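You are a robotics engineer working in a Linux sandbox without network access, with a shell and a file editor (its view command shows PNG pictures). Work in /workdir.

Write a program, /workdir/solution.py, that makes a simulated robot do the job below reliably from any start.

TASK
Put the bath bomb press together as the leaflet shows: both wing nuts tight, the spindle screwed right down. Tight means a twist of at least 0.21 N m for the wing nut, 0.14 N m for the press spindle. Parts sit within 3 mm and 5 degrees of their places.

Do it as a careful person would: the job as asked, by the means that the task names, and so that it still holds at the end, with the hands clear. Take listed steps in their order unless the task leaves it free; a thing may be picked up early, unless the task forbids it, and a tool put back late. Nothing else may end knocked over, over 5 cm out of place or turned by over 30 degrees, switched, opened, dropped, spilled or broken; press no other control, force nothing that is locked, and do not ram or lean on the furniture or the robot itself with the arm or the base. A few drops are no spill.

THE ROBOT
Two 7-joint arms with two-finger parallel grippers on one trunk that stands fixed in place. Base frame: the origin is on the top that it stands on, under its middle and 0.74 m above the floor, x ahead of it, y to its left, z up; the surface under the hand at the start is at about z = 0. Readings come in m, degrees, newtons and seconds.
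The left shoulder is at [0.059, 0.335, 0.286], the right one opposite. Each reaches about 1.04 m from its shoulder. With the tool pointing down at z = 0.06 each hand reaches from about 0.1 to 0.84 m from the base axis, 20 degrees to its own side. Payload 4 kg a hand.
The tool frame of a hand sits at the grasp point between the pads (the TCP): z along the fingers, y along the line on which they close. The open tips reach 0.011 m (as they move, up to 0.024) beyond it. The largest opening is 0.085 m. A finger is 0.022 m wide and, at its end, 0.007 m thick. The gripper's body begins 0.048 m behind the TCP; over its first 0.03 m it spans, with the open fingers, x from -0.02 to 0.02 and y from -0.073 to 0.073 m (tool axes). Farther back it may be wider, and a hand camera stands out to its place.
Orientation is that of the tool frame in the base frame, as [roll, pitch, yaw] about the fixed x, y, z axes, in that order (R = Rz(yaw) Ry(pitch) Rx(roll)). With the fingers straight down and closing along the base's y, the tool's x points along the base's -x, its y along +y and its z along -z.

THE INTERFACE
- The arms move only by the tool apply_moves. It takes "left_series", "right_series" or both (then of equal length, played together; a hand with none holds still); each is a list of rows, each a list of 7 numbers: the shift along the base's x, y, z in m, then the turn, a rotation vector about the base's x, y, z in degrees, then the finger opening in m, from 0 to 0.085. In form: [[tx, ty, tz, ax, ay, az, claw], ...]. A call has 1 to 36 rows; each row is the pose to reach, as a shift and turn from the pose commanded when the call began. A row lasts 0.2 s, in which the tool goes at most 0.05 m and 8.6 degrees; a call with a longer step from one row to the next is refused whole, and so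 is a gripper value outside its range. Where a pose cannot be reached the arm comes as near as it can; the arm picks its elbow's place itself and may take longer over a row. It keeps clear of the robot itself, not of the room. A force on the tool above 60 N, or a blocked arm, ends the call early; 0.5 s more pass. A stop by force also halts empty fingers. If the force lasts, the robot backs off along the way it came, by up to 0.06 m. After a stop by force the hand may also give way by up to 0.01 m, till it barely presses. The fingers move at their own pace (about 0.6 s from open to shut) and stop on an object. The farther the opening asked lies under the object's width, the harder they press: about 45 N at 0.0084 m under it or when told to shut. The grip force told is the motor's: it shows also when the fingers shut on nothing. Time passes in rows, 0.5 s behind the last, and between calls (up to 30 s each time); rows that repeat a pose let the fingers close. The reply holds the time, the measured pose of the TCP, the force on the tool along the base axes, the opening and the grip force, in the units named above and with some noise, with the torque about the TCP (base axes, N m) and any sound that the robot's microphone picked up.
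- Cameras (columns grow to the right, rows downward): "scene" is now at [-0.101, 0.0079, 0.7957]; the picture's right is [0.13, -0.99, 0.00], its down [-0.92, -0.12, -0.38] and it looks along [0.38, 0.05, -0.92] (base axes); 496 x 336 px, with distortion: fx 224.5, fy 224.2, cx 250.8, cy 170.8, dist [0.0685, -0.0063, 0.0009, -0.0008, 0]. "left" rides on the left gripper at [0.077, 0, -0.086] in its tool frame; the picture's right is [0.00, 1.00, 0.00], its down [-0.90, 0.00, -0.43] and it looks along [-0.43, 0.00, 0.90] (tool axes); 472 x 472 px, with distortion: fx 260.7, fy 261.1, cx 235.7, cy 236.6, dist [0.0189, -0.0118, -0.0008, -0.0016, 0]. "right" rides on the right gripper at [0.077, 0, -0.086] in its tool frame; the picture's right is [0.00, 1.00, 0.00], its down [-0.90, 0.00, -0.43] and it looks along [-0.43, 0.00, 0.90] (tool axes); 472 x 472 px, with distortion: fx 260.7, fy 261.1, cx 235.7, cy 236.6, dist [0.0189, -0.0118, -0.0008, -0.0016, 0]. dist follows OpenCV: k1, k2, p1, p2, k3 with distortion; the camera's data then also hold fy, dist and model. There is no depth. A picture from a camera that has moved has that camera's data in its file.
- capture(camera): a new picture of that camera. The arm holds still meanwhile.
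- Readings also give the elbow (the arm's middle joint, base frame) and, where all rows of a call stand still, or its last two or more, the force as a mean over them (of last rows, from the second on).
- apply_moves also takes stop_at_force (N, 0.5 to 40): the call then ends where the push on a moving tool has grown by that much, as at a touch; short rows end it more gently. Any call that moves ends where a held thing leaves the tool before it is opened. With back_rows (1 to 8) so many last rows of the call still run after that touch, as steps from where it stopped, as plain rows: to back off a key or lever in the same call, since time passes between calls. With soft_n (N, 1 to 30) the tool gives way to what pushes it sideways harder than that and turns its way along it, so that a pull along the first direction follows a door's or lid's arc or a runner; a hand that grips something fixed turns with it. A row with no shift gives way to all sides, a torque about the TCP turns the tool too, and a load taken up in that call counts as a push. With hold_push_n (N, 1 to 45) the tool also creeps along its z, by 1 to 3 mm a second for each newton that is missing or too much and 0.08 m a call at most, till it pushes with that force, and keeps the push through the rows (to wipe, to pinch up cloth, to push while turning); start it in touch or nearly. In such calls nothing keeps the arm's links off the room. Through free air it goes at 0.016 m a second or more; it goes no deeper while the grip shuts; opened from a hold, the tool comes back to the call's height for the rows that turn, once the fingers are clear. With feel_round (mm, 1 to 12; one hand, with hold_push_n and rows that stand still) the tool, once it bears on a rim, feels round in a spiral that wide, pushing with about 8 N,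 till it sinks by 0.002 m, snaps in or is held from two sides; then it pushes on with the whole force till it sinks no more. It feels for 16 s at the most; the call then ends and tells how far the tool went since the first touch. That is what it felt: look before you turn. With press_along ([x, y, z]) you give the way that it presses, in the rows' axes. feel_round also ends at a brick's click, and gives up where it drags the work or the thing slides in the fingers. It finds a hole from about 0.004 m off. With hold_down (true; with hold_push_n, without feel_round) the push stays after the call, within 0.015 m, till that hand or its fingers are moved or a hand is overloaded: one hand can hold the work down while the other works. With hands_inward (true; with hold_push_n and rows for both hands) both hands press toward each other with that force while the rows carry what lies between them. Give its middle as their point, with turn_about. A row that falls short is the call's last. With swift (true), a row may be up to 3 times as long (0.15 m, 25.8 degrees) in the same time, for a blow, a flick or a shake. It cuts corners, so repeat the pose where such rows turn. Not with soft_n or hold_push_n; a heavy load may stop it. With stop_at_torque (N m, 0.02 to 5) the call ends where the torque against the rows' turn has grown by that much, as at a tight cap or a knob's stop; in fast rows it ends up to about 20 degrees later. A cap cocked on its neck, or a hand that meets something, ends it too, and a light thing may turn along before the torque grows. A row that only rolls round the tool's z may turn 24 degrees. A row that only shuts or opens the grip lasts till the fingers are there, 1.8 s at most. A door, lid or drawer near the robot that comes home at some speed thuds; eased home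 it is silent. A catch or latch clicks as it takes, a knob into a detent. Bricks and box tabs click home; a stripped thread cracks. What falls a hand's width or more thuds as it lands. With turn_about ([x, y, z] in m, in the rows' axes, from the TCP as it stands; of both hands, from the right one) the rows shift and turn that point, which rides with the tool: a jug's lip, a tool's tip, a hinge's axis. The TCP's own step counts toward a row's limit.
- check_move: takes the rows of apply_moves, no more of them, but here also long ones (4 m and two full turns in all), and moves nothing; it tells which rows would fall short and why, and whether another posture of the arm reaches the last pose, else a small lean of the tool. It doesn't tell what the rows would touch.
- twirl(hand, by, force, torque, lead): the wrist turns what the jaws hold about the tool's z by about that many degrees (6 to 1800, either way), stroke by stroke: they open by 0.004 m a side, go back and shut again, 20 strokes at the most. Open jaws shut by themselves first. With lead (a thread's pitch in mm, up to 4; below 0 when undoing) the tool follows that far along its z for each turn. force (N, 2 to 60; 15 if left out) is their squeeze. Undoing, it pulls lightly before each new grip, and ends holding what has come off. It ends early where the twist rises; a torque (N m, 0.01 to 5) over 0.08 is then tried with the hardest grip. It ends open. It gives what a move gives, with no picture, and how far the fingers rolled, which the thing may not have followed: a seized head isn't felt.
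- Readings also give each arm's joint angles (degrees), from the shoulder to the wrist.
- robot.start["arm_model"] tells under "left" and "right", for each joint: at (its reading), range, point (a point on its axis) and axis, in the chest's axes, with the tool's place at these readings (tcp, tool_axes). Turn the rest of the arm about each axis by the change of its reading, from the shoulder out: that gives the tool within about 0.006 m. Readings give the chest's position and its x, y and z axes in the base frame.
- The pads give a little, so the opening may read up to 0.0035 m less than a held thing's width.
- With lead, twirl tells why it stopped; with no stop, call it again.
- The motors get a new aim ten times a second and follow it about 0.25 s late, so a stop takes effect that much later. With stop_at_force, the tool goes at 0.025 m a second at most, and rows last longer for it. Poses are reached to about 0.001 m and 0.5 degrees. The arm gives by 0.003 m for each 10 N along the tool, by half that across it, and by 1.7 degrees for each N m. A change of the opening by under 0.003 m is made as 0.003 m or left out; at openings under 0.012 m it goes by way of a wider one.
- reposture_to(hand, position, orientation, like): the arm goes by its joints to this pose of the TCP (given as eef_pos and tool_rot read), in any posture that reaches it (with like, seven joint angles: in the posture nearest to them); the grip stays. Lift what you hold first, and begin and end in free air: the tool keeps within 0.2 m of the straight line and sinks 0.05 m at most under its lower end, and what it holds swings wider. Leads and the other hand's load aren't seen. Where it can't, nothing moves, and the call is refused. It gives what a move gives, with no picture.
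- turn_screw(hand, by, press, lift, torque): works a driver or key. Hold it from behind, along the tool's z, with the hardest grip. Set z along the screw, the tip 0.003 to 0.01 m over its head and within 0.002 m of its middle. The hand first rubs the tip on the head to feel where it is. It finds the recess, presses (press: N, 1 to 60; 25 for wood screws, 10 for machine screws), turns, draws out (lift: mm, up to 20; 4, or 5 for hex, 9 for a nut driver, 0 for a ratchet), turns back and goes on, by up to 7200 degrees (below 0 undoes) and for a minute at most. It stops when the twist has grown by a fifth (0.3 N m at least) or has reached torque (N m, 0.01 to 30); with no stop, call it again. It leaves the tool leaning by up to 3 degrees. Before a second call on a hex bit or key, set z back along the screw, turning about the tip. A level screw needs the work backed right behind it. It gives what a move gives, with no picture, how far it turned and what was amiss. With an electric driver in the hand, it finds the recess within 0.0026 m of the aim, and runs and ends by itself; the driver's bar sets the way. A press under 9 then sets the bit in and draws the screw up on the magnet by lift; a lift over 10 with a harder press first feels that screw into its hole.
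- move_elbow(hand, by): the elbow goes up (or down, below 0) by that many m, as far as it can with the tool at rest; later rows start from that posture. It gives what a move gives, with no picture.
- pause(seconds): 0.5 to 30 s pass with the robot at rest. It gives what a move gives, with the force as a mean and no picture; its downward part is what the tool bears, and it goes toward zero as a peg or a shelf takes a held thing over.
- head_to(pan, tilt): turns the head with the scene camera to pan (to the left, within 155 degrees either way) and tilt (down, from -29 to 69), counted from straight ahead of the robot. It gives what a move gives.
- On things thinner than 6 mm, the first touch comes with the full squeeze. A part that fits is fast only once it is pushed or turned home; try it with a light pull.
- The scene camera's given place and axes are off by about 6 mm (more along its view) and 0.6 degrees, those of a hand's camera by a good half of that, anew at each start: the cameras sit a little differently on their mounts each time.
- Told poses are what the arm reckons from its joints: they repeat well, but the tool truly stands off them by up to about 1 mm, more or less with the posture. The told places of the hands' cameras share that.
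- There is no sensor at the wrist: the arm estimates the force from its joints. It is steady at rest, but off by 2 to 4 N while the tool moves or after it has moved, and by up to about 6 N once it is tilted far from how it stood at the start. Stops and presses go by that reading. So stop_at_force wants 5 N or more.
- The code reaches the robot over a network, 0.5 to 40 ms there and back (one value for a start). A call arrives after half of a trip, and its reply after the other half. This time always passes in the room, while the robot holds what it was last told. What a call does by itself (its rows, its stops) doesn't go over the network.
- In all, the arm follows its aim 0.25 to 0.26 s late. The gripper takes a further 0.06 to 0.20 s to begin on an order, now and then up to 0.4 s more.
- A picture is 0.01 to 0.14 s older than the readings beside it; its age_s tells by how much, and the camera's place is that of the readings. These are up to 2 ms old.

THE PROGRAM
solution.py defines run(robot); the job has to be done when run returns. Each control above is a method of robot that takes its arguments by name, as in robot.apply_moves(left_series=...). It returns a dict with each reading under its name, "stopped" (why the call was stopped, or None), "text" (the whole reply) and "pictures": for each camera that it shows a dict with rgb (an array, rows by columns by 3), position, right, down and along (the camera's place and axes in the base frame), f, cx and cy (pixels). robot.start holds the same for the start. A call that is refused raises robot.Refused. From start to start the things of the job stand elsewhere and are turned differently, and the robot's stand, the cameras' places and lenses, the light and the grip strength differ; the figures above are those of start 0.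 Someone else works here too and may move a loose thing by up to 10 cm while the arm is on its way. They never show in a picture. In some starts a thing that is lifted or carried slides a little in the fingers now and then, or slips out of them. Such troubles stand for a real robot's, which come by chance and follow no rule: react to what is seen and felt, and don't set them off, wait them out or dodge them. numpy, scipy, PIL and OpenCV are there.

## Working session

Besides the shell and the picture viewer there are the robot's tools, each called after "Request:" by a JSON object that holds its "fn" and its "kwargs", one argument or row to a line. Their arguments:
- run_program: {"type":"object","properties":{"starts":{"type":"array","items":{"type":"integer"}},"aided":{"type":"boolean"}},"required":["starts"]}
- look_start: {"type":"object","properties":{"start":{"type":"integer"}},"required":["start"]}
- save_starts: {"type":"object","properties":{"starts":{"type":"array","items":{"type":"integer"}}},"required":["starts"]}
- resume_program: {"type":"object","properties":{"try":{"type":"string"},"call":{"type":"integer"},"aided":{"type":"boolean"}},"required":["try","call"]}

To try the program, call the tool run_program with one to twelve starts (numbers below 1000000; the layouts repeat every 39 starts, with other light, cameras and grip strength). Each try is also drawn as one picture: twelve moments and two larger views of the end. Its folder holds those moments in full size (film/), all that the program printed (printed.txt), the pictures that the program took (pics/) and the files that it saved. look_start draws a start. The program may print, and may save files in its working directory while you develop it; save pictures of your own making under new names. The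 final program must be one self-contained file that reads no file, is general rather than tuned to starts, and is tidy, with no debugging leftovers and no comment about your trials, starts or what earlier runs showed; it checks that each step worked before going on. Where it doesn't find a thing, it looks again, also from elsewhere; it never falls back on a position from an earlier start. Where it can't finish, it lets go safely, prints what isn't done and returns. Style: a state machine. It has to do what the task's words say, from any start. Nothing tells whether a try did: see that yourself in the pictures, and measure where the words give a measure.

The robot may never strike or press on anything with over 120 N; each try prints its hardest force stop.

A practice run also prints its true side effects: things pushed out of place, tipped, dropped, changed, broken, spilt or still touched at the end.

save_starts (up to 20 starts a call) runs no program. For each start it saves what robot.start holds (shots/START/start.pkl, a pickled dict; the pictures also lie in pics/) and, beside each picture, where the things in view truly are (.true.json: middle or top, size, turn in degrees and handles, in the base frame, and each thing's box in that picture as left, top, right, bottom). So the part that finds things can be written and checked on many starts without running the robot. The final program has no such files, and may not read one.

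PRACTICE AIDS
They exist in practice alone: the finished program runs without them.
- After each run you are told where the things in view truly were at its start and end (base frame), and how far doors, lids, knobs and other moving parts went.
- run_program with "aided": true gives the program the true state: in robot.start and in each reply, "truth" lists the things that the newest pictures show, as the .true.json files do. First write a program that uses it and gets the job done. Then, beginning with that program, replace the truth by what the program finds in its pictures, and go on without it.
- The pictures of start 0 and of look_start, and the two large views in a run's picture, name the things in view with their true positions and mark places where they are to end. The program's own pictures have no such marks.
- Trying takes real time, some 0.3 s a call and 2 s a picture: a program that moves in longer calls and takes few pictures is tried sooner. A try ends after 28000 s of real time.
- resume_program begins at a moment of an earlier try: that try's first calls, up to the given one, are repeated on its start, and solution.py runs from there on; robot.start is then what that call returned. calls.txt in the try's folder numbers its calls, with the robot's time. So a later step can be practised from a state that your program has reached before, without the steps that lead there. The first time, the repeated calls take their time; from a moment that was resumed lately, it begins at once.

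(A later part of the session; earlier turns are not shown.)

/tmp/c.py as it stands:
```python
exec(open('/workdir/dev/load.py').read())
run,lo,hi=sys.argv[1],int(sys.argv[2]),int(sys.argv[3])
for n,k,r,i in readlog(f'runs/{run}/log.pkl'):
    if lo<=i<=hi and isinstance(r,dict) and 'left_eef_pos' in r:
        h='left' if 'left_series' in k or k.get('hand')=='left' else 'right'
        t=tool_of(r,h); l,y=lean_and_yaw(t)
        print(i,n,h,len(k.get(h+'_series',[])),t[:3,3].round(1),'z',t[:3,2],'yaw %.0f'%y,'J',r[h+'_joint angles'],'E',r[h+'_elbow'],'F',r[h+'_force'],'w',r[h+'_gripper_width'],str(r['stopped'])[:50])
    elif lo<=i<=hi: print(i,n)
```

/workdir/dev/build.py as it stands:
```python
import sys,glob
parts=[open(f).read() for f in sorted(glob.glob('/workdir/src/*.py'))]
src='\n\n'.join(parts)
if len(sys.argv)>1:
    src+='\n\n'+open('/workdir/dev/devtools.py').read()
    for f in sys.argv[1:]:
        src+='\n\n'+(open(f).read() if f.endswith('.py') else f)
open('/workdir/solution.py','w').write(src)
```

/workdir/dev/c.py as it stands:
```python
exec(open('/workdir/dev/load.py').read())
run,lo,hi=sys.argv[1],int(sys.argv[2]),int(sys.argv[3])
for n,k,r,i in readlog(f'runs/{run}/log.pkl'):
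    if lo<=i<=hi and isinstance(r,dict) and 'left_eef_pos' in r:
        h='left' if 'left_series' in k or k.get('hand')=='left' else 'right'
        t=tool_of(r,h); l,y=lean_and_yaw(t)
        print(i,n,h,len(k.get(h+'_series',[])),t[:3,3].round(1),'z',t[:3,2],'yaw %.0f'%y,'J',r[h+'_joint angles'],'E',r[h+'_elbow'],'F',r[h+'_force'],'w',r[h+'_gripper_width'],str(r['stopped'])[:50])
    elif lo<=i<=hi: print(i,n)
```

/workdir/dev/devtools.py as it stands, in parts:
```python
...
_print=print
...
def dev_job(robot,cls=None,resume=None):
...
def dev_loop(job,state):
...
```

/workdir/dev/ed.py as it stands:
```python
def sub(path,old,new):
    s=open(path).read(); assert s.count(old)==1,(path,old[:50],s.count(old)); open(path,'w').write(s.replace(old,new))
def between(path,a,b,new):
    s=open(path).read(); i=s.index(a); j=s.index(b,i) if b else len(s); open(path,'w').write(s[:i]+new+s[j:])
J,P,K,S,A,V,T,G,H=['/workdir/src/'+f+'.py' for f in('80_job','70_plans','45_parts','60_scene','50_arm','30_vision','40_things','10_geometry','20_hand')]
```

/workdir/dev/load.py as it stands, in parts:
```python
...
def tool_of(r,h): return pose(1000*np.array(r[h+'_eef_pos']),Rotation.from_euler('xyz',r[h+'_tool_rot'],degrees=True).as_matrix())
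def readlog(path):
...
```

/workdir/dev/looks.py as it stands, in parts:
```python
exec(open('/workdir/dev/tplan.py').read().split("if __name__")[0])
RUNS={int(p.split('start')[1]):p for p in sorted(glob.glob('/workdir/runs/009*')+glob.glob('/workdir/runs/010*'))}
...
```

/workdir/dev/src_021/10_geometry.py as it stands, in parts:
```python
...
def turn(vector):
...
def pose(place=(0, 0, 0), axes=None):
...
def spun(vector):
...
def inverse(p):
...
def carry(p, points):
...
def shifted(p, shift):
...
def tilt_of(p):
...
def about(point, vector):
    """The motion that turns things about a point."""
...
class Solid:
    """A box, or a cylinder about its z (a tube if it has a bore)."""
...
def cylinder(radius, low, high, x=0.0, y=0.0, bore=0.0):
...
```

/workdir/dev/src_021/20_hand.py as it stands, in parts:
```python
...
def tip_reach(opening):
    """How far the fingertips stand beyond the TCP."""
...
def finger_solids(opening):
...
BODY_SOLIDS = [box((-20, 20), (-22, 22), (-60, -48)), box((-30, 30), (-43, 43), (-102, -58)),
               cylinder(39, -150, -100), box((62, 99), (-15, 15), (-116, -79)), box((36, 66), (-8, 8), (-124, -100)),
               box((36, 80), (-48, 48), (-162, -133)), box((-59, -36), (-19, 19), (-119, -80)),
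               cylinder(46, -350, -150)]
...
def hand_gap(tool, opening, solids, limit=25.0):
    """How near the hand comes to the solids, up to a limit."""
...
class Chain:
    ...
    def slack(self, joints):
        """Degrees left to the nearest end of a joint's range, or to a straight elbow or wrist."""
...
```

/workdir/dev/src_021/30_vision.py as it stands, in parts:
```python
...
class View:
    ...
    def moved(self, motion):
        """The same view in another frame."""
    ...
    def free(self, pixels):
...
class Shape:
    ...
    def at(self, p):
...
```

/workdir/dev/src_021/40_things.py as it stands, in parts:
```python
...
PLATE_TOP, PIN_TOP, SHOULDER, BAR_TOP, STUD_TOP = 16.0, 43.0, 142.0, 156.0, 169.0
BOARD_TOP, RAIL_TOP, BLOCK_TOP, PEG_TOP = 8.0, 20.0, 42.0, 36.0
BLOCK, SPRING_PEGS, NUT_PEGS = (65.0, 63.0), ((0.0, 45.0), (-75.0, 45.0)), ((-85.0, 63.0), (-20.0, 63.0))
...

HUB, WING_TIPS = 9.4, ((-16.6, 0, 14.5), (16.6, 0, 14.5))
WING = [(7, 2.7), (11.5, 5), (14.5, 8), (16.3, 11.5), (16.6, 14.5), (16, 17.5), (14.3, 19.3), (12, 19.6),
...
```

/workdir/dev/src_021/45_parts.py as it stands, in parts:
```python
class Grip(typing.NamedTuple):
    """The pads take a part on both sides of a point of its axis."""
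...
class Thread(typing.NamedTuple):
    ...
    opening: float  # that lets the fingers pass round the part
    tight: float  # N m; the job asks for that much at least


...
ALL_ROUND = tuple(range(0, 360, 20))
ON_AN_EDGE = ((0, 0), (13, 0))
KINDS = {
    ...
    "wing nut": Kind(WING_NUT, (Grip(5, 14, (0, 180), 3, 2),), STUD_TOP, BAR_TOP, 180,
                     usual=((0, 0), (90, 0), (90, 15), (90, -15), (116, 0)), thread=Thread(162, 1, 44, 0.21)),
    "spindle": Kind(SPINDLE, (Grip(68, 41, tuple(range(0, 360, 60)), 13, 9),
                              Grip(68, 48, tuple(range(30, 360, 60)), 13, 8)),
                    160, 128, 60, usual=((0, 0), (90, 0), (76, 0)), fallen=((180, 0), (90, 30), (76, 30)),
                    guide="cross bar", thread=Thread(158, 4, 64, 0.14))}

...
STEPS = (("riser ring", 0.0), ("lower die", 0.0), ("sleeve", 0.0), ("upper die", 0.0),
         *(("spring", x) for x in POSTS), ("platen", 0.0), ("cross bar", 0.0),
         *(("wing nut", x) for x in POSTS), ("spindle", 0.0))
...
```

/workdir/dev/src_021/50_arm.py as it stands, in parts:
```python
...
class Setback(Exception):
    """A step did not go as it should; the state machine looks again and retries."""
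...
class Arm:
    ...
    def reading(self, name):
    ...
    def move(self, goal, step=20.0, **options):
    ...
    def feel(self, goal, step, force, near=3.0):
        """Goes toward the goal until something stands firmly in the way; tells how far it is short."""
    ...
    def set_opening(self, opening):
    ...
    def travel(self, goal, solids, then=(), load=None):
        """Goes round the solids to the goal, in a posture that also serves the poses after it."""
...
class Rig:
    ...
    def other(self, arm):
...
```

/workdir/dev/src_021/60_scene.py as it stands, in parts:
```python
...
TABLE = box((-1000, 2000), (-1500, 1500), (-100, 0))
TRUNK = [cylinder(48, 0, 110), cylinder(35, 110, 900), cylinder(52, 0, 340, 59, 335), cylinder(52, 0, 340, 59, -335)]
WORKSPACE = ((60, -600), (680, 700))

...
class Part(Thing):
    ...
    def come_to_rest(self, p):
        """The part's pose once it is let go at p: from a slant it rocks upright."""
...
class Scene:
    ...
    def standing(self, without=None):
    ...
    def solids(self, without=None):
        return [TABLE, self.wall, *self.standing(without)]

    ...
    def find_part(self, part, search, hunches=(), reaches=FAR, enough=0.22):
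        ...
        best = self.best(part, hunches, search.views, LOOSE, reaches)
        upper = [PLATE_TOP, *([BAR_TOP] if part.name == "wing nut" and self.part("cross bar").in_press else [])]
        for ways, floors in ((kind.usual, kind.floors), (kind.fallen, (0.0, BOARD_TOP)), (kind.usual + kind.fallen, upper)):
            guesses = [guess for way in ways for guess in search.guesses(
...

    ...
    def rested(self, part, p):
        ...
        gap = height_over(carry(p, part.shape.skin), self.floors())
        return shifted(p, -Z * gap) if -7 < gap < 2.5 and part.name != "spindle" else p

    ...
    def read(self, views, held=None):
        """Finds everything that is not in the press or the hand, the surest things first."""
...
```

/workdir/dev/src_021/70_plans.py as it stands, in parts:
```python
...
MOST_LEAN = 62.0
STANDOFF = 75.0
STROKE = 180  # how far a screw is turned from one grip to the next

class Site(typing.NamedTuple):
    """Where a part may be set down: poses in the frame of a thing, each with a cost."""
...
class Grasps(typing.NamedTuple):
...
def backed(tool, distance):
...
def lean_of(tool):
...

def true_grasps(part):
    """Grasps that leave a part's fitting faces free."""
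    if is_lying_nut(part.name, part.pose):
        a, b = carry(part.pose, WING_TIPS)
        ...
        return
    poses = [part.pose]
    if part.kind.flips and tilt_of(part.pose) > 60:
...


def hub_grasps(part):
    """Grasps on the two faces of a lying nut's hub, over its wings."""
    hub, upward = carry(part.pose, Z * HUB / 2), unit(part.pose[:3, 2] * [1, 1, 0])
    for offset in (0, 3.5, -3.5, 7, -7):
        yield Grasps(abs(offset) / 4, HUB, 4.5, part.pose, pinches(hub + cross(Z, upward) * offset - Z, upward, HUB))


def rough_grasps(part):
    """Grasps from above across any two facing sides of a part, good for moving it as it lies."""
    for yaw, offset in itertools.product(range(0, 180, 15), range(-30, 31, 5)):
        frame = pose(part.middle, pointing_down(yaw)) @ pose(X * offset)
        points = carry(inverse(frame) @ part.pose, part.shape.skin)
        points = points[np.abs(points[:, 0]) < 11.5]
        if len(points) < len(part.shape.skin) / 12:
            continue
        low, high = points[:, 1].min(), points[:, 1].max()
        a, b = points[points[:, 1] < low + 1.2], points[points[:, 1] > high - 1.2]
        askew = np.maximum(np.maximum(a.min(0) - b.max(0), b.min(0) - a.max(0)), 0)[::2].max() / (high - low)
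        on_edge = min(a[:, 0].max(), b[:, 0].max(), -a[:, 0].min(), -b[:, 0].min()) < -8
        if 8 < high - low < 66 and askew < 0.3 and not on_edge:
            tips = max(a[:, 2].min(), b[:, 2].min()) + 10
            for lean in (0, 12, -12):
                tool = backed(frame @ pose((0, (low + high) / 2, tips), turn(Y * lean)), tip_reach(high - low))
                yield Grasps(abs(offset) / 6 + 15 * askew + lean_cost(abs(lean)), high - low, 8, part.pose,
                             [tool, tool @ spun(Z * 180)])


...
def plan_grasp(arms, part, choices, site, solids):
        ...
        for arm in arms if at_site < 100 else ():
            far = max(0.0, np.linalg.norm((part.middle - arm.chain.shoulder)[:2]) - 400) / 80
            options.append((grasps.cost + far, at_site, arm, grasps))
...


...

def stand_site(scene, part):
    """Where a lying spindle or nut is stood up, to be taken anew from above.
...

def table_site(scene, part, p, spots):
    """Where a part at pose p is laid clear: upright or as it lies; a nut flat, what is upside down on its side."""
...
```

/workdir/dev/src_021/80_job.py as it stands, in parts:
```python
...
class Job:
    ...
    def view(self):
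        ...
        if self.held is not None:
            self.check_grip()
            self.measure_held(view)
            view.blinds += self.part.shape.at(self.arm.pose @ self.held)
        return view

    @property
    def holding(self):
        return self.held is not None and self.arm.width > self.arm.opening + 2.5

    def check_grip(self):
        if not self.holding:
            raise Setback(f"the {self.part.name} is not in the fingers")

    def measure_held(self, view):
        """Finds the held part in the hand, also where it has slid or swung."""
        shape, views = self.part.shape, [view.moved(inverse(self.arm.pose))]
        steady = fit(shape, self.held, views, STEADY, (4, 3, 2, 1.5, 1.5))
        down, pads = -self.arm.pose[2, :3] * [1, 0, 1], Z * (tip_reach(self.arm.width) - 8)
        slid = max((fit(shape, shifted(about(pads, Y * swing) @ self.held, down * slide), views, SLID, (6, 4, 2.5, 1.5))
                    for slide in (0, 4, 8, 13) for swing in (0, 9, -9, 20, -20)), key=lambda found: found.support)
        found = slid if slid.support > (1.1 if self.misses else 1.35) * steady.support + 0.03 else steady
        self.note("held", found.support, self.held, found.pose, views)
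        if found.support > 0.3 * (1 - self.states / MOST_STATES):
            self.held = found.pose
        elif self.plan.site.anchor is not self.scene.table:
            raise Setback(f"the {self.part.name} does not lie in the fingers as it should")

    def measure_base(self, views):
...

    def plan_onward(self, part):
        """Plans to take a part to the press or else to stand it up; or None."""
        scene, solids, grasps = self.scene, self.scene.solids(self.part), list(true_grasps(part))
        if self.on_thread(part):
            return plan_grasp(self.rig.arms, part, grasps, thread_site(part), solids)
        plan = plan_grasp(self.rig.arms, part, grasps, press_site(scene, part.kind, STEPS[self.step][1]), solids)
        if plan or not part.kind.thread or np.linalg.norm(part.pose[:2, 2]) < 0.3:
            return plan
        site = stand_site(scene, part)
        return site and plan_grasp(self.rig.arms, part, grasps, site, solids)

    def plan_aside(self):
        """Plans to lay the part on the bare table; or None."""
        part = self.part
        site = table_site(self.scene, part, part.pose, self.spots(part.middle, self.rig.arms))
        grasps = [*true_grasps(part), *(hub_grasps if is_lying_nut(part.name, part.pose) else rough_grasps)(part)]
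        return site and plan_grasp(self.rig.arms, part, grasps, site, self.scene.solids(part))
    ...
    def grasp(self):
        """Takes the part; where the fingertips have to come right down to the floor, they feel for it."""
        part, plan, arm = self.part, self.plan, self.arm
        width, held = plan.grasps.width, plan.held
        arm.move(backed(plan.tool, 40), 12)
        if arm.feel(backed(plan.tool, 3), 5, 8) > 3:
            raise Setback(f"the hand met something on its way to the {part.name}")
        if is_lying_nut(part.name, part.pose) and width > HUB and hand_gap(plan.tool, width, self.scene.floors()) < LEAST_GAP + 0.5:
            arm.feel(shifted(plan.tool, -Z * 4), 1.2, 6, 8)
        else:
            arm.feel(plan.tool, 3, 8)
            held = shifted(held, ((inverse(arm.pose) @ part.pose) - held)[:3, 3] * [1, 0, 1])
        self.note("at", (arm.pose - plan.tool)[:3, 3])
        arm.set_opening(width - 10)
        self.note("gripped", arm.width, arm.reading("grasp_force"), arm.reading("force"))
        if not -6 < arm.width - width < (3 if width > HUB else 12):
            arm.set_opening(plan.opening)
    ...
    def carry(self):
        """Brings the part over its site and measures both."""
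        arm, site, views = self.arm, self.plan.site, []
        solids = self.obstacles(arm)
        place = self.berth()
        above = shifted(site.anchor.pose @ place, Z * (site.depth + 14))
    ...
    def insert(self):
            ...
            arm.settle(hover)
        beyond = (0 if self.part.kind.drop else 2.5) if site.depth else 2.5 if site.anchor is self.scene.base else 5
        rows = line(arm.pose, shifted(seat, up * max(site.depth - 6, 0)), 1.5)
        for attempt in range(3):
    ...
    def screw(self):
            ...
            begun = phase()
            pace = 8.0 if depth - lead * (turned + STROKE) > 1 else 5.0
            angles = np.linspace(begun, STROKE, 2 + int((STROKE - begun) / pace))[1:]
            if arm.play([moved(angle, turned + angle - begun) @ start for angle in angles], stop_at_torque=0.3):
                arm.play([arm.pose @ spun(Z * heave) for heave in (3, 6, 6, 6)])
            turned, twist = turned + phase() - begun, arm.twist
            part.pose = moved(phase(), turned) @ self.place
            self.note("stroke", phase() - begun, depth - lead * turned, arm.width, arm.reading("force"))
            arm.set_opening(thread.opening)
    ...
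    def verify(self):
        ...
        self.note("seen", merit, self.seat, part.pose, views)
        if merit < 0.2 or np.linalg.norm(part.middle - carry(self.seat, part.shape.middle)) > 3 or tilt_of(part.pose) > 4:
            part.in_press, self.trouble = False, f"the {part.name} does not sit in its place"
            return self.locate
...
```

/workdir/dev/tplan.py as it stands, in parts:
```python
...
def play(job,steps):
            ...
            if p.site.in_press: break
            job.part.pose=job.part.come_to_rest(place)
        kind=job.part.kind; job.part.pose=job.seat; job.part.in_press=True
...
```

```bash
cd /workdir && cat > /tmp/e.py <<'E'
exec(open('/workdir/dev/ed.py').read())
# parts
sub(K,'''    tight: float  # N m; the job asks for that much at least
''','''    heave: float  # the turn with which the hand tries whether it is tight
    tight: float  # N m; the job asks for that much at least
''')
sub(K,'Thread(162, 1, 44, 0.21)','Thread(162, 1, 44, 6, 0.21)')
sub(K,'160, 128, 60,','160, 126.5, 60,')
sub(K,'Thread(158, 4, 64, 0.14)','Thread(136.5, 1.75, 64, 3, 0.14)')
# scene
sub(S,'''WORKSPACE =''','''KEEP_OFF = [Solid(solid.frame, solid.half + 18, True) for solid in TRUNK]  # the robot lets no hand in there
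WORKSPACE =''')
sub(S,'return [TABLE, self.wall, *self.standing(without)]','return [TABLE, self.wall, *KEEP_OFF, *self.standing(without)]')
sub(S,'''        upper = [PLATE_TOP, *([BAR_TOP] if part.name == "wing nut" and self.part("cross bar").in_press else [])]
''','''        upper = [PLATE_TOP, *([kind.seat, kind.thread.start] if kind.thread and self.part("cross bar").in_press else [])]
''')
sub(S,'''        return shifted(p, -Z * gap) if -7 < gap < 2.5 and part.name != "spindle" else p''',
'''        low, high = {"spring": (-13, 13), "spindle": (0, 0)}.get(part.name, (-7, 2.5))
        return shifted(p, -Z * gap) if low < gap < high else p''')
# plans
between(P,'def true_grasps(part):','    poses = [part.pose]','''def true_grasps(part):
    """Grasps that leave a part's fitting faces free."""
''')
between(P,'def hub_grasps(part):','def rough_grasps','''def hub_grasps(part):
    """Grasps on the two faces of a lying nut's hub, over its wings."""
    level = part.pose @ spun(Z * 180 * (part.pose[2, 1] < 0))
    for offset, pitch in itertools.product((0, 3.5, -3.5, 7, -7), (0, 9, -9, 18, -18)):
        tips = level @ pose(Z * HUB / 2, turn(Z * pitch)) @ pose((offset, 2, 0), turn(X * 90))
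        tool = backed(tips, tip_reach(HUB))
        if lean_of(tool) < MOST_LEAN:
            yield Grasps(abs(offset) / 3 + abs(pitch) / 4, HUB, 1.5, part.pose, [tool, tool @ spun(Z * 180)])


def wing_grasps(p):
    """Grasps across the wing tips of a nut, along its axis."""
    for offset in (0, 3, -3, 6, -6):
        tools = [p @ pose(Y * offset) @ WING_GRIP.tool(yaw, 0) for yaw in WING_GRIP.yaws]
        yield Grasps(abs(offset) / 3, WING_GRIP.width, WING_GRIP.spare, p, tools)


def offering(arm, held):
    """The pose in which a hand holds out a nut, wings up, for the other hand to take."""
    upright = pose(MEETING) @ inverse(held)
    heading = math.degrees(math.atan2(upright[1, 2], upright[0, 2]))
    return about(MEETING, X * 20 * arm.outward) @ about(MEETING, -Z * (90 * arm.outward + heading)) @ upright


''')
sub(P,'''STROKE = 180 ''','''MEETING = (390, 0, 305)  # where one hand passes a nut to the other
STROKE = 180 ''')
sub(P,'np.linalg.norm((part.middle - arm.chain.shoulder)[:2]) - 400','np.linalg.norm((grasps.pose[:3, 3] - arm.chain.shoulder)[:2]) - 400')
between(P,'def stand_site(scene, part):','def table_site','''def block_site(scene):
    """The spindle's block, in which a lying spindle is stood up, to be taken anew from above."""
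    return Site(scene.bar_board, spins(pose((*BLOCK, BLOCK_TOP - 32)), 20), depth=32)


''')
sub(K,'''ON_AN_EDGE =''','''WING_GRIP = Grip(14.5, 33.2, (90, 270), 10, 3)
ON_AN_EDGE =''')
sub(T,'HUB, WING_TIPS = 9.4, ((-16.6, 0, 14.5), (16.6, 0, 14.5))','HUB = 9.4')
# job
between(J,'    def plan_onward(self, part):','    def plan_aside','''    def plan_onward(self, part):
        """Plans to take a part to the press, or a lying spindle to its block; or None."""
        if is_lying_nut(part.name, part.pose):
            return None
        scene, solids, grasps = self.scene, self.scene.solids(self.part), list(true_grasps(part))
        if self.on_thread(part):
            return plan_grasp(self.rig.arms, part, grasps, thread_site(part), solids)
        plan = plan_grasp(self.rig.arms, part, grasps, press_site(scene, part.kind, STEPS[self.step][1]), solids)
        if plan is None and part.name == "spindle" and 20 < tilt_of(part.pose) < 160 and scene.bar_board.pose is not None:
            return plan_grasp(self.rig.arms, part, grasps, block_site(scene), solids)
        return plan

''')
sub(J,'''[*true_grasps(part), *(hub_grasps if is_lying_nut(part.name, part.pose) else rough_grasps)(part)]''',
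 '''hub_grasps(part) if is_lying_nut(part.name, part.pose) else [*true_grasps(part), *rough_grasps(part)]''')
between(J,'''        """Takes the part; where''','''        self.note("at"''','''        part, plan, arm = self.part, self.plan, self.arm
        width = plan.grasps.width
        arm.move(backed(plan.tool, 40), 12)
        if arm.feel(backed(plan.tool, 3), 5, 8) > 3:
            raise Setback(f"the hand met something on its way to the {part.name}")
        arm.feel(plan.tool, 3, 8)
        held = shifted(plan.held, ((inverse(arm.pose) @ part.pose) - plan.held)[:3, 3] * [1, 0, 1])
''')
sub(J,'(3 if width > HUB else 12)','3')
sub(J,'''        self.check_grip()
        return self.carry

''','''        self.check_grip()
        return self.hand_over if is_lying_nut(part.name, plan.grasps.pose) else self.carry

    def hand_over(self):
        """Passes a nut that lay on its side to the other hand, which can stand it up."""
        giver, taker, part = self.arm, self.rig.other(self.arm), self.part
        self.look([offering(giver, self.held)])
        p, solids = giver.pose @ self.held, self.obstacles(taker)
        plan = plan_grasp([taker], part, wing_grasps(p), Site(self.scene.table, [p]), solids)
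        site = table_site(self.scene, part, pose(p[:3, 3]), self.spots(p[:3, 3], [taker]))
        if plan is None or site is None:
            raise Setback(f"there is no way to stand the {part.name} up")
        taker.opening = plan.opening
        taker.travel(backed(plan.tool, 50), solids, [plan.tool])
        if taker.feel(plan.tool, 4, 8) < 3:
            taker.set_opening(plan.grasps.width - 10)
        self.note("taken", taker.width, (taker.pose - plan.tool)[:3, 3], taker.reading("force"))
        if abs(taker.width - plan.grasps.width) > 3:
            taker.set_opening(plan.opening)
            taker.move(backed(taker.pose, 50), 8)
            raise Setback(f"the other hand did not get hold of the {part.name}")
        self.arm, self.held, self.plan = taker, inverse(taker.pose) @ p, plan._replace(site=site)
        giver.set_opening(HUB + 10)
        giver.move(backed(giver.pose, 50), 8)
        return self.carry

''')
sub(J,'''        arm, site, views = self.arm, self.plan.site, []
''','''        arm, site, views = self.arm, self.plan.site, []
        self.use(arm)
''')
sub(J,'''        beyond = (0 if self.part.kind.drop else 2.5) if site.depth else 2.5 if site.anchor is self.scene.base else 5
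''','''        beyond = (0 if self.part.kind.drop else 2.5) if site.depth else 5
''')
sub(J,'''            pace = 8.0 if depth - lead * (turned + STROKE) > 1 else 5.0
''','''            pace = 8.0 if depth - lead * (turned + STROKE) > 1 else 0.5 + thread.heave * 0.75
''')
sub(J,'''            if arm.play([moved(angle, turned + angle - begun) @ start for angle in angles], stop_at_torque=0.3):
                arm.play([arm.pose @ spun(Z * heave) for heave in (3, 6, 6, 6)])
''','''            if arm.play([moved(angle, turned + angle - begun) @ start for angle in angles], stop_at_torque=0.3):
                arm.play([arm.pose @ spun(Z * thread.heave * share) for share in (0.5, 1, 1, 1)])
            elif phase() < STROKE - 15:
                break
''')
sub(J,'''        if merit < 0.2 or np.linalg.norm(part.middle - carry(self.seat, part.shape.middle)) > 3 or tilt_of(part.pose) > 4:
''','''        x, y, z = part.middle - carry(self.seat, part.shape.middle)
        if merit < 0.2 or math.hypot(x, y) > 4 or abs(z) > (12 if part.kind.drop else 3) or tilt_of(part.pose) > 4:
''')
sub('/workdir/dev/tplan.py','''            job.part.pose=job.part.come_to_rest(place)''','''            if is_lying_nut(job.part.name,job.part.pose):
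                g=p.arm; t=job.rig.other(g); tool=offering(g,p.held); q=tool@p.held; hand=[s.at(tool) for s in finger_solids(HUB)+BODY_SOLIDS]; sol=job.scene.solids(job.part)
                p2=plan_grasp([t],job.part,wing_grasps(q),Site(job.scene.table,[q]),sol+hand); site=table_site(job.scene,job.part,pose(q[:3,3]),job.spots(q[:3,3],[t]))
                o+=f' H(sl{g.slack([tool],sol):.0f} gap{hand_gap(tool,HUB,sol,99):.0f} '+(f'c{p2.cost:.0f} x{p2.held[0,3]:.0f})' if p2 and site else 'NONE)')
                if p2 and site: place=site.places[next(berths(t,p2.held,33,site,sol))[1]]
            job.part.pose=job.part.come_to_rest(place)''')
E
python3 /tmp/e.py && grep -n 'pinches\|stand_site\|WING_TIPS' src/*.py; time (seq 0 38 | xargs -P2 -n1 python3 /workdir/dev/tplan.py 2>&1 | sort -n | cut -c1-330)
```

```text
src/70_plans.py:119:def pinches(tips, across, width):
src/70_plans.py:266:    holds = [tool for across in circle(1, 0, 24)[:12] for tool in pinches(carry(base, Z * 23), across, 8)]
0:  wing:r5/w9/0>3tab H(sl18 gap99 c6 x0) wing:r6/w9/0>3tab H(sl18 gap99 c6 x-0) spin:r28/w48/30>60bar 3s
1:  drag right [39. 10.  0.] lowe:r15/w48/12>12tab wing:r4/w9/0>3tab H(sl18 gap75 c6 x0) wing:r22/w9/18>18tab H(sl19 gap99 c10 x0) 6s
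2:  ? wing:r6/w9/0>3tab H(sl18 gap99 c6 x0) spin:r24/w48/30>60bar 2s
3:  rise:l11/w58/12>12tab wing:r5/w9/8>3tab H(sl18 gap99 c6 x0) wing:r6/w9/0>3tab H(sl18 gap99 c6 x0) spin:r26/w48/23>52bar 8s
4:  wing:r9/w9/0>3tab H(sl18 gap99 c6 x-0) wing:r9/w9/0>3tab H(sl18 gap97 c6 x-0) spin:r25/w48/30>60bar 2s
5:  rise:l30/w58/37>37tab uppe:l15/w18/15>15 wing:r4/w9/0>3tab H(sl18 gap81 c6 x0) spin:r16/w47/0>0tab spin:r28/w48/30>60bar 12s
6:  wing:r8/w9/0>3tab H(sl18 gap99 c6 x0) wing:l6/w9/0>3tab H(sl18 gap99 c6 x-0) spin:r12/w21/0>0tab spin:l28/w48/38>52bar 3s
7:  plat:push plat:l36/w44/12>12tab wing:r6/w9/0>3tab H(sl18 gap99 c6 x0) wing:r10/w9/0>3tab H(sl18 gap99 c6 x0) spin:r10/w21/0>0tab spin:r25/w48/45>45bar 4s
8:  lowe:l12/w48/12>12tab plat:l12/w40/8>8 wing:r6/w9/0>3tab H(sl18 gap99 c6 x0) spin:r10/w20/0>0tab spin:r25/w48/30>60bar 4s
9:  wing:r7/w9/0>3tab H(sl18 gap99 c6 x-0) wing:r16/w9/0>3tab H(sl18 gap99 c6 x0) spin:r25/w48/45>45bar 3s
10:  drag right [ 28. -28.   0.] rise:r28/w54/12>12tab ? wing:r5/w9/0>3tab H(sl18 gap81 c6 x0) spin:l14/w55/0>0tab spin:r22/w48/30>45bar 5s
11:  uppe:l11/w18/36>23 wing:l2/w14/0>0tab wing:r5/w9/0>3tab H(sl18 gap99 c6 x0) spin:r25/w48/45>45bar 3s
12:  wing:r4/w9/8>3tab H(sl18 gap50 c6 x-0) wing:r6/w9/0>3tab H(sl18 gap90 c6 x0) spin:r10/w21/0>0tab spin:r25/w48/30>60bar 3s
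13:  lowe:l12/w48/8>8 spri:l13/w20/15>15 wing:r5/w9/0>3tab H(sl18 gap99 c6 x0) wing:r6/w9/0>3tab H(sl18 gap99 c6 x0) spin:r14/w47/0>0tab spin:r24/w48/45>45bar 3s
14:  slee:l14/w56/15>15 wing:l5/w9/0>3tab H(sl18 gap99 c6 x-0) wing:l10/w9/0>3tab H(sl17 gap99 c8 x0) spin:r15/w16/0>0tab spin:r24/w48/38>53bar 3s
15:  lowe:l12/w48/13>7 wing:r6/w9/0>3tab H(sl18 gap99 c6 x0) spin:r14/w21/0>0tab spin:r25/w48/45>45bar 3s
16:  plat:push plat:push plat:push plat:push plat:r16/w40/30>30 spin:r15/w55/0>0tab spin:r25/w48/45>45bar 4s
17:  rise:r10/w58/8>8tab lowe:l12/w48/8>8 wing:r6/w9/15>3tab H(sl18 gap99 c8 x0) wing:r6/w9/0>3tab H(sl18 gap99 c6 x-0) spin:r10/w21/0>0tab spin:l26/w48/38>52bar 4s
18:  wing:r4/w9/19>3tab H(sl18 gap82 c6 x0) wing:r6/w9/0>3tab H(sl18 gap82 c6 x0) spin:r22/w48/13>60bar 2s
19:  lowe:r12/w48/8>8 plat:push plat:push plat:push plat:r16/w40/30>30 wing:r7/w9/8>3tab H(sl18 gap99 c6 x-0) wing:r5/w9/0>3tab H(sl18 gap99 c6 x-0) spin:r16/w17/0>0tab spin:r25/w48/30>60bar 4s
20:  lowe:r13/w48/8>8 wing:r4/w9/0>3tab H(sl18 gap99 c6 x0) wing:l7/w9/0>3tab H(sl18 gap99 c6 x-0) spin:r10/w20/0>0tab spin:l36/w48/30>60bar 3s
21:  wing:r11/w9/3>9tab H(sl17 gap99 NONE) wing:r5/w9/3>3tab H(sl18 gap99 c6 x0) spin:r25/w48/30>60bar 2s
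22:  lowe:l13/w48/12>12tab wing:l8/w9/15>3tab H(sl18 gap90 c6 x0) wing:r5/w9/0>3tab H(sl18 gap99 c6 x0) spin:r29/w48/30>60bar 3s
23:  lowe:r19/w48/8>8 wing:r7/w9/0>3tab H(sl18 gap99 c6 x0) spin:r27/w48/23>60bar 2s
24:  wing:r5/w9/0>3tab H(sl18 gap99 c6 x0) wing:r8/w9/0>3tab H(sl18 gap99 c6 x0) spin:r14/w55/0>0tab spin:r25/w48/30>60bar 3s
25:  wing:r4/w9/0>3tab H(sl18 gap99 c6 x-0) wing:l7/w9/0>3tab H(sl18 gap99 c6 x0) spin:r13/w21/0>0tab spin:r21/w48/15>60bar 3s
26:  rise:r12/w58/10>0 slee:r13/w56/8>8 uppe:r13/w18/15>15 wing:r6/w9/15>3tab H(sl18 gap74 c6 x0) wing:r7/w9/0>3tab H(sl18 gap74 c6 x0) spin:r25/w48/15>60bar 3s
27:  rise:r10/w58/8>8tab ? wing:l6/w9/0>3tab H(sl18 gap99 c6 x-0) wing:l8/w9/0>3tab H(sl18 gap99 c6 x0) spin:l26/w48/30>60bar 4s
28:  wing:r5/w9/0>3tab H(sl18 gap99 c6 x-0) wing:r7/w9/0>3tab H(sl18 gap99 c6 x0) 2s
29:  ? ? wing:r4/w9/4>3tab H(sl18 gap79 c6 x0) spin:r22/w48/23>52bar 2s
30:  rise:l13/w58/12>12tab plat:l16/w40/15>15 wing:r4/w9/0>3tab H(sl18 gap99 c6 x0) wing:l6/w9/0>3tab H(sl18 gap99 c6 x-0) spin:r11/w20/0>0tab spin:r25/w48/45>45bar 4s
31:  uppe:l14/w18/27>23 wing:r7/w9/0>3tab H(sl18 gap92 c6 x-0) spin:r23/w48/23>53bar 3s
32:  lowe:l10/w48/6>15tab wing:r6/w9/0>3tab H(sl18 gap99 c6 x-0) wing:r6/w9/0>3tab H(sl18 gap99 c6 x0) spin:r13/w55/0>0tab spin:r24/w48/30>60bar 4s
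33:  wing:r7/w9/12>3tab H(sl18 gap99 c6 x0) wing:r6/w9/8>3tab H(sl18 gap83 c6 x0) spin:r16/w20/12>12tab spin:r21/w48/45>30bar 4s
34:  uppe:l7/w18/27>15 wing:r12/w9/0>3tab H(sl19 gap99 NONE) wing:r4/w9/3>3tab H(sl18 gap99 c6 x0) wing:l7/w9/0>3tab H(sl18 gap99 c6 x0) spin:r24/w48/37>52bar 3s
35:  wing:r6/w9/0>3tab H(sl18 gap99 c6 x0) spin:l14/w55/0>0tab spin:r20/w48/45>30bar 5s
36:  wing:r7/w9/0>3tab H(sl18 gap99 c6 x0) wing:r6/w9/0>3tab H(sl18 gap99 c6 x0) spin:r14/w21/0>0tab spin:l28/w48/15>60bar 3s
37:  lowe:l9/w48/11>15tab wing:r5/w9/0>3tab H(sl18 gap99 c6 x0) wing:r5/w9/0>3tab H(sl18 gap99 c6 x-0) spin:l26/w48/15>60bar 6s
38:  wing:l6/w9/0>3tab H(sl18 gap99 c6 x0) wing:push wing:r7/w9/0>3tab H(sl18 gap99 c6 x0) spin:r10/w21/0>0tab spin:l30/w48/30>60bar 4s
real	1m24.017s
user	2m42.907s
sys	0m2.091s
```

```bash
cd /workdir && cat > /tmp/a.py <<'E'
exec(open('/workdir/dev/load.py').read())
import re
for d in sorted(glob.glob('runs/02*/log.pkl')+glob.glob('runs/019*/log.pkl')):
    best=[(99,)]*4; bl=[]
    for n,k,r,i in readlog(d):
        if n=='apply_moves' and isinstance(r,dict):
            h='left' if 'left_series' in k else 'right'; t=tool_of(r,h); w=1000*r[h+'_gripper_width']
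            if t[0,3]>260: continue
            g=[round(hand_gap(t,w,[s],99),1) for s in TRUNK]
            best=[min(b,(x,i)) for b,x in zip(best,g)]
            m=re.search(r'would meet [a-z ]*',r['text'])
            if m and len(bl)<2: bl.append((i,m[0],g))
    if min(best)[0]<40 or bl: _print(d[5:-8],[(float(b[0]),*b[1:]) for b in best],bl)
E
python3 /tmp/a.py | sed 's/np.float64//g'
```

```text
020_start1 [(49.8, 196), (-15.2, 536), (14.1, 77), (36.3, 246)] []
020_start16 [(99.0,), (99.0,), (26.7, 81), (11.8, 262)] []
020_start2 [(99.0,), (15.2, 263), (23.8, 47), (99.0,)] []
021_start1 [(37.8, 1020), (15.0, 203), (9.8, 76), (35.6, 304)] []
021_start10 [(63.1, 343), (50.3, 278), (11.9, 96), (99.0,)] [(577, 'would meet the other arm', [99.0, 99.0, 16.3, 99.0]), (580, 'would meet the other arm', [99.0, 99.0, 15.8, 99.0])]
021_start16 [(99.0,), (76.3, 251), (23.6, 68), (11.5, 337)] []
021_start2 [(99.0,), (89.2, 188), (25.7, 44), (99.0,)] []
```

```bash
cd /workdir && cat > /tmp/e.py <<'E'
exec(open('/workdir/dev/ed.py').read())
sub(S,'''KEEP_OFF = [Solid(solid.frame, solid.half + 18, True) for solid in TRUNK]  # the robot lets no hand in there''',
'''KEEP_OFF = [cylinder(70, 0, 360, 59, y) for y in (335, -335)]  # the robot lets no hand this near a shoulder''')
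E
python3 /tmp/e.py; (for k in 1 10; do echo $k; done | xargs -P2 -n1 python3 /workdir/dev/tplan.py 2>&1 | sort -n | cut -c1-130); cat > /tmp/x.py <<'E'
def run(robot):
    job,state=dev_job(robot,resume='/workdir/runs/021_start2/cp/0406_9_choose.pkl'); job.most=45; dev_loop(job,state)
E
ls runs/021_start2/cp | grep 040; python3 dev/build.py /tmp/x.py; sed -n '400,410p' runs/021_start2/calls.txt | cut -c1-100
```

```text
1:  lowe:r15/w48/12>12tab wing:r4/w9/0>3tab H(sl18 gap75 c6 x0) wing:r22/w9/18>18tab H(sl19 gap99 c10 x0) 7s
10:  drag right [ 28. -28.   0.] rise:r28/w54/12>12tab ? wing:r5/w9/0>3tab H(sl18 gap81 c6 x0) spin:l14/w55/0>0tab spin:r22/w48/30
0406_9_choose.pkl
0406_9_locate.pkl
400 619.6 s check_move
401 620.4 s apply_moves
402 623.3 s move_elbow
403 623.3 s capture
404 623.5 s check_move
405 626.6 s apply_moves
406 626.6 s capture
407 627.5 s check_move
408 629.8 s apply_moves
409 629.8 s capture
410 630.0 s check_move
```

Request:
{"fn": "resume_program", "kwargs": {
  "try": "runs/021_start2",
  "call": 406,
  "aided": true
}}

```text
start 2: the program ran to its end; ended at 1163 s after 394 calls; force stops 0; side effects: none; picture: runs/022_start2/film.png
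truly, at the start (base frame, m): press base middle [0.248, 0.138, 0.085], turned 2.0 degrees; riser ring middle [0.24, 0.306, 0.012], turned 105.0 degrees; lower die middle [0.405, 0.523, 0.024], turned 129.0 degrees; mould sleeve middle [0.444, 0.312, 0.035], turned 137.0 degrees; upper die middle [0.273, 0.406, 0.032], turned -78.0 degrees; press platen middle [0.208, -0.075, 0.024], turned -104.0 degrees; cross bar middle [0.271, -0.091, 0.029], turned -104.0 degrees; return spring middle [0.364, 0.426, 0.059], turned -78.0 degrees; press spindle middle [0.453, -0.141, 0.021], turned -2.0 degrees; wing nut middle [0.384, -0.038, 0.007], turned 107.0 degrees; wing nut middle [0.332, -0.086, 0.017], turned -104.0 degrees; bar and nut board middle [0.266, -0.09, 0.021], turned -104.0 degrees; leaflet middle [0.623, 0.117, 0.133], turned -90.0 degrees; die and spring board middle [0.32, 0.416, 0.018], turned -78.0 degrees
truly, at the end (base frame, m): press base middle [0.248, 0.139, 0.085], turned 2.0 degrees; riser ring middle [0.248, 0.139, 0.023], turned 116.0 degrees; mould sleeve middle [0.247, 0.14, 0.061], turned 127.0 degrees; upper die middle [0.248, 0.14, 0.092], turned -119.0 degrees; press platen middle [0.249, 0.138, 0.122], turned -178.0 degrees; cross bar middle [0.249, 0.138, 0.151], turned -178.0 degrees; return spring middle [0.178, 0.136, 0.067], turned -80.0 degrees; return spring middle [0.318, 0.141, 0.067], turned -72.0 degrees; press spindle middle [0.4, -0.22, 0.038], turned 15.0 degrees; wing nut middle [0.318, 0.141, 0.166], turned -14.0 degrees; wing nut middle [0.178, 0.136, 0.166], turned 152.0 degrees; die and spring board middle [0.32, 0.416, 0.018], turned -78.0 degrees
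```

```bash
cd /workdir && python3 dev/show.py 022_start2 | cut -c1-700
```

```text
== 022_start2

9 LOC wing nut [406 t627] seen 0.58 e[-0.2 0.5 -0.0] t90.0/90 plan right cost 7.8 w 9 lean 17 yaw 107 to table False |appr412 seen 0.55 e[-0.0 0.6 -0.0] t90.0/90 |gras415 gripped 9.1 19.7 |hand420 held 0.65 SETBACK there is no way to stand the wing nut up |reco424 |carr424 held 0.64 |inse428 inserted 0.2 [0.1 0.0] [0. 0.3 1.7] |rele430
9 LOC wing nut [432 t669] seen 0.58 e[-0.2 -0.7 -0.0] t90.0/90 plan right cost 3.8 w 9 lean 18 yaw 149 to table False |appr438 seen 0.67 e[-0.2 -0.9 -0.0] t90.0/90 |gras441 gripped 9.1 19.8 |hand446 held 0.64 taken 32.9 [-0.6 -1.1 -0.1] [1.9 -0.7 -0.7] |carr456 stop 460 row 5: the held thing left the tool SETBACK the left arm did not arrive |reco460
9 SUR wing nut [462 t715]
9 LOC wing nut [502 t756] seen 0.50 e[-0.2 0.1 0.2] t90.0/90 plan left cost 6.6 w 9 lean 20 yaw -20 to table False |appr508 seen 0.57 e[0.4 -0.1 0.2] t90.0/90 |gras511 gripped 8.9 19.8 |hand516 held 0.65 taken 32.9 [0.0 -0.4 -0.0] [1.6 -1.5 0.7] |carr525 held 0.61 |inse530 inserted -0.9 [0.0 0.3] [-0.2 0.4 0.3] |rele532
9 LOC wing nut [534 t821] seen 0.70 e[0.3 -0.0 -0.0] t0.0/0 plan left cost 3.7 w 14 lean 0 yaw 27 to base True |appr542 seen 0.67 e[-0.2 0.6 -0.0] t0.0/0 |gras545 gripped 13.9 19.7 |carr550 held 0.55 held 0.45 base 0.67 |inse556 inserted 1.6 [0.7 0.2] [1. 2.7 10.3] |scre560 180@5.5 180@5.0F6 180@4.5 180@4.0 180@3.5 180@3.0 180@2.5 180@2.0 180@1.5 180@1.0 180@0.5(0.13) 181@0.0 TQ 48@-0.1(0.16) TQ 24@-0.2(0.46) |veri617 base 0.70 seen 0.53 e[0.1 0.0 -1.4] t0.3/0
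10 LOC spindle [624 t1013] seen 0.45 e[0.3 0.2 -0.6] t90.0/90 plan right cost 24.8 w 48 lean 45 yaw -93 to bar board False |appr632 seen 0.72 e[0.6 0.5 -0.5] t90.0/90 |gras635 gripped 47.5 17.5 |carr640 held 0.59 held 0.56 block 0.0 |inse646 inserted -2.7 [0.2 0.1] [-1.5 0.7 2.5] |rele652
10 LOC spindle [654 t1056] seen 0.55 e[0.3 0.0 -1.4] t0.0/0 plan right cost 3.5 w 41 lean 0 yaw -44 to base True |appr660 seen 0.62 e[0.4 -0.1 -1.3] t0.0/0 |gras663 gripped 41.5 19.9 |carr668 CHECK 669 (row 21: joint 6, 7 at its end ; short by 0.0 m and 2.0 degrees; another posture of the arm reaches the la CHECK 670 (row 23: joint 6, 7 at its end ; short by 0.0 m and 2.0 degrees; another posture of the arm reaches the la CHECK 671 (row 25: joint 6, 7 at its end ; short by 0.0 m and 2.0 degrees; another posture of the arm reaches the la CHECK 672 (row 26: joint 6, 7 at its end ; short by 0.0 m and 2.0 degrees; another posture of the arm reaches the la CHECK 673 (row 28: joint 6, 7 at its end
10 LOC spindle [697 t1088] seen 0.51 e[0.3 -0.8 -0.5] t0.0/0 plan right cost 1.6 w 41 lean 0 yaw 76 to base True |appr704 seen 0.58 e[0.3 -0.2 -0.5] t0.0/0 |gras708 gripped 41.5 20.1 |carr713 CHECK 714 (row 6: joint 6, 7 at its end ; short by 0.0 m and 7.0 degrees; another posture of the arm reaches the las CHECK 715 (row 7: joint 6, 7 at its end ; short by 0.0 m and 2.0 degrees; another posture of the arm reaches the las CHECK 716 (row 9: joint 6, 7 at its end ; short by 0.0 m and 7.0 degrees; another posture of the arm reaches the las CHECK 717 (row 10: joint 6, 7 at its end ; short by 0.0 m and 7.0 degrees; another posture of the arm reaches the las CHECK 718 (row 10: joint 6, 7 at its en
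10 LOC spindle [742 t1119] seen 0.56 e[0.4 0.0 -0.6] t0.0/0 plan right cost 2.6 w 41 lean 0 yaw -45 to base True |appr750 seen 0.64 e[0.2 -0.4 -0.6] t0.0/0 |gras753 gripped 41.5 17.1 |carr758 CHECK 759 (row 21: joint 6, 7 at its end ; short by 0.0 m and 2.0 degrees; another posture of the arm reaches the la CHECK 760 (row 23: joint 6, 7 at its end ; short by 0.0 m and 2.0 degrees; another posture of the arm reaches the la CHECK 761 (row 25: joint 6, 7 at its end ; short by 0.0 m and 2.0 degrees; another posture of the arm reaches the la CHECK 762 (row 26: joint 6, 7 at its end ; short by 0.0 m and 2.0 degrees; another posture of the arm reaches the la CHECK 763 (row 28: joint 6, 7 at its end
10 LOC spindle [786 t1149] seen 0.53 e[0.2 -0.2 -0.2] t0.0/0 plan right cost 1.6 w 41 lean 0 yaw 75 to base True |appr793 seen 0.58 e[0.1 -0.0 -0.2] t0.0/0 |fini797 Not done (reposture_to was refused: it found no way there; nothing moved): spindle
```

```bash
cd /workdir && python3 dev/c.py 022_start2 652 697 | grep -v check_move | cut -c1-190; grep -A14 '^\[668' runs/022_start2/dev.txt | cut -c1-200; python3 dev/tr.py 022_start2 446 462 'wing nut' | cut -c1-200
```

```text
652 apply_moves right 15 [ 310.  -162.9   81.8] z [ 0.19 -0.68 -0.71] yaw -74 J [61.1, 44.2, -2.7, 111.5, -146.6, -65.2, 16.5] E [0.206, -0.0762, 0.5881] F [-1.5, 0.7, 2.5] w 0.0475 None
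653 apply_moves right 1 [ 310.  -162.8   81.8] z [ 0.19 -0.68 -0.71] yaw -74 J [61.1, 44.2, -2.7, 111.5, -146.6, -65.2, 16.5] E [0.206, -0.0762, 0.5881] F [-1.7, 0.9, 2.7] w 0.0576 None
654 apply_moves right 5 [ 302.9 -138.9  107. ] z [ 0.19 -0.68 -0.71] yaw -74 J [62.3, 42.2, -4.3, 107.5, -148.9, -71.2, 18.1] E [0.1959, -0.082, 0.598] F [-1.1, 0.7, 1.6] w 0.0576 None
656 apply_moves right 9 [ 311.5 -168.8  133. ] z [ 0.01 -0.   -1.  ] yaw -120 J [24.7, 15.3, -9.8, 127.7, -175.2, -37.2, 21.8] E [0.1619, -0.289, 0.6919] F [-0.3, 0.4, -0.5] w 0.0607 None
657 capture
659 apply_moves right 13 [ 311.5 -168.   132.6] z [ 0.   -0.01 -1.  ] yaw -30 J [0.2, 20.1, -41.0, 126.7, -158.9, -39.9, 94.1] E [0.2001, -0.336, 0.6821] F [0.0, -0.4, -0.3] w 0.0607 None
660 capture
662 apply_moves right 2 [ 311.  -167.9  159.9] z [-0.01  0.01 -1.  ] yaw -44 J [-1.9, 15.8, -41.0, 124.3, -166.0, -44.5, 87.9] E [0.1701, -0.341, 0.6921] F [-0.2, -0.3, -0.4] w 0.0569 None
663 capture
664 apply_moves right 3 [ 311.5 -168.6  124.5] z [ 0. -0. -1.] yaw -44 J [2.6, 20.5, -37.6, 127.5, -159.4, -37.8, 81.1] E [0.2041, -0.3299, 0.681] F [-0.3, -0.3, 1.6] w 0.0569 None
665 apply_moves right 8 [ 311.4 -167.8   88.2] z [ 0. -0. -1.] yaw -44 J [8.8, 25.2, -31.1, 130.3, -153.9, -30.3, 75.8] E [0.235, -0.3091, 0.6681] F [-0.2, 0.0, 1.1] w 0.0569 None
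666 apply_moves right 2 [ 310.9 -167.6   85.2] z [ 0. -0. -1.] yaw -44 J [9.3, 25.6, -30.5, 130.5, -153.4, -29.7, 74.9] E [0.238, -0.307, 0.667] F [-0.9, 0.4, 0.0] w 0.0569 None
667 apply_moves right 1 [ 310.8 -167.7   85.1] z [ 0. -0. -1.] yaw -44 J [9.3, 25.7, -30.5, 130.5, -153.4, -29.7, 74.9] E [0.238, -0.307, 0.667] F [-1.2, 0.1, 0.3] w 0.0415 None
668 apply_moves right 7 [ 311.2 -167.8  122.9] z [ 0. -0. -1.] yaw -44 J [3.5, 20.6, -36.7, 127.7, -159.5, -37.3, 80.6] E [0.204, -0.328, 0.6812] F [0.7, -0.3, -0.7] w 0.0415 None
674 apply_moves right 12 [ 311.2 -168.5  360.2] z [ 0. -0. -1.] yaw -44 J [-55.5, 6.7, -94.4, 97.0, -173.2, -83.5, 95.9] E [0.074, -0.3721, 0.7042] F [1.6, -0.7, -0.6] w 0.0415 None
675 reposture_to
681 apply_moves right 1 [ 311.2 -168.4  359.9] z [ 0. -0. -1.] yaw -44 J [-55.4, 6.7, -94.3, 97.1, -173.2, -83.5, 95.9] E [0.074, -0.3721, 0.7042] F [1.6, -0.7, -0.6] w 0.0415 None
682 reposture_to
688 apply_moves right 1 [ 311.2 -168.3  359.9] z [ 0. -0. -1.] yaw -44 J [-54.3, 7.6, -94.4, 97.0, -172.2, -83.6, 94.6] E [0.079, -0.377, 0.7038] F [0.7, 0.2, -0.3] w 0.0415 None
689 reposture_to
691 apply_moves right 11 [ 399.9 -218.7   91.7] z [-0.  0. -1.] yaw -44 J [-21.7, 40.9, -58.6, 119.4, -131.4, -48.0, 69.5] E [0.3089, -0.4381, 0.607] F [0.1, -1.7, -0.6] w 0.0415 None
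692 move_elbow right 0 [ 400.  -219.1   92.1] z [-0.  0. -1.] yaw -44 J [6.6, 27.1, -15.0, 120.2, -167.9, -34.1, 105.9] E [0.25, -0.3139, 0.661] F [-0.1, -1.8, -0.9] w 0.0415 None
693 capture
694 apply_moves right 2 [ 400.2 -219.9   79.9] z [-0.  0. -1.] yaw -44 J [5.6, 29.0, -16.3, 120.8, -165.3, -32.1, 103.5] E [0.2621, -0.3162, 0.6549] F [0.2, -0.2, 1.4] w 0.0415 None
695 apply_moves right 4 [ 400.1 -219.9   76.4] z [-0.  0. -1.] yaw -44 J [2.5, 30.1, -20.7, 120.8, -160.7, -32.3, 99.0] E [0.269, -0.327, 0.651] F [0.3, -0.1, 1.3] w 0.0415 stopped in row 4 
696 apply_moves right 1 [ 400.1 -219.9   76.3] z [-0.  0. -1.] yaw -44 J [2.5, 30.1, -20.7, 120.8, -160.8, -32.2, 99.0] E [0.269, -0.327, 0.651] F [0.8, -0.2, 0.9] w 0.0516 None
697 apply_moves right 5 [ 400.2 -220.3  112. ] z [-0. -0. -1.] yaw -44 J [-2.8, 26.4, -27.3, 118.7, -161.2, -39.1, 99.2] E [0.244, -0.345, 0.6639] F [0.1, -0.4, -0.7] w 0.0516 None
[668 t=1071 cpu=37] 10 carry spindle
    CHECK 669 (row 21: joint 6, 7 at its end ; short by 0.004 m and 2.0 degrees; another posture of the arm reaches the la
    CHECK 670 (row 23: joint 6, 7 at its end ; short by 0.004 m and 2.0 degrees; another posture of the arm reaches the la
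    CHECK 671 (row 25: joint 6, 7 at its end ; short by 0.004 m and 2.0 degrees; another posture of the arm reaches the la
    CHECK 672 (row 26: joint 6, 7 at its end ; short by 0.005 m and 2.0 degrees; another posture of the arm reaches the la
    CHECK 673 (row 28: joint 6, 7 at its end ; short by 0.016 m and 8.0 degrees; another posture of the arm reaches the la
    REFUSED reposture_to it found no way there; nothing moved
    SETBACK reposture_to was refused: it found no way there; nothing moved
[675 t=1074 cpu=38] 10 recover spindle
[675 t=1074 cpu=38] 10 carry spindle
    CHECK 676 (row 21: joint 6, 7 at its end ; short by 0.004 m and 2.0 degrees; another posture of the arm reaches the la
    CHECK 677 (row 20: joint 6, 7 at its end ; short by 0.01 m and 5.0 degrees; another posture of the arm reaches the las
    CHECK 678 (row 20: joint 6, 7 at its end ; short by 0.008 m and 4.0 degrees; another posture of the arm reaches the la
    CHECK 679 (row 21: joint 6, 7 at its end ; short by 0.016 m and 8.0 degrees; another posture of the arm reaches the la
    CHECK 680 (row 26: joint 6, 7 at its end ; short by 0.001 m and 9.0 degrees; another posture of the arm reaches the la
446 [(0.437, -0.037, 0.025, 150.0, 89)] | r [428.1 -38.5  50.3] yaw 149 w9.1 Tz -0.01 Fz 1.2
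448 [(0.396, -0.006, 0.238, -105.0, 83)] | r [399.8 -27.1 254. ] yaw -101 w9.1 Tz 0.21 Fz -1.4
449 [(0.389, 0.004, 0.315, -179.0, 18)] | r [390.1 -22.9 318.5] yaw -179 w9.1 Tz -0.25 Fz -1.6
452 [(0.389, 0.003, 0.315, -179.0, 18)] | l [389.9  27.2 378.7] yaw 90 w50.4 Tz 0.06 Fz -2.0
455 [(0.389, 0.003, 0.314, -179.0, 18)] | r [390.1 -23.2 318.2] yaw -180 w19.7 Tz -0.29 Fz -0.8
460 [(0.421, 0.246, 0.015, 151.0, 66)] | l [414.   -1.2 227.1] yaw 80 w23.3 Tz 0.08 Fz -0.7
461 [(0.439, 0.291, 0.007, 160.0, 90)] | l [414.1  -1.7 227.3] yaw 80 w43.2 Tz 0.05 Fz 0.5
```

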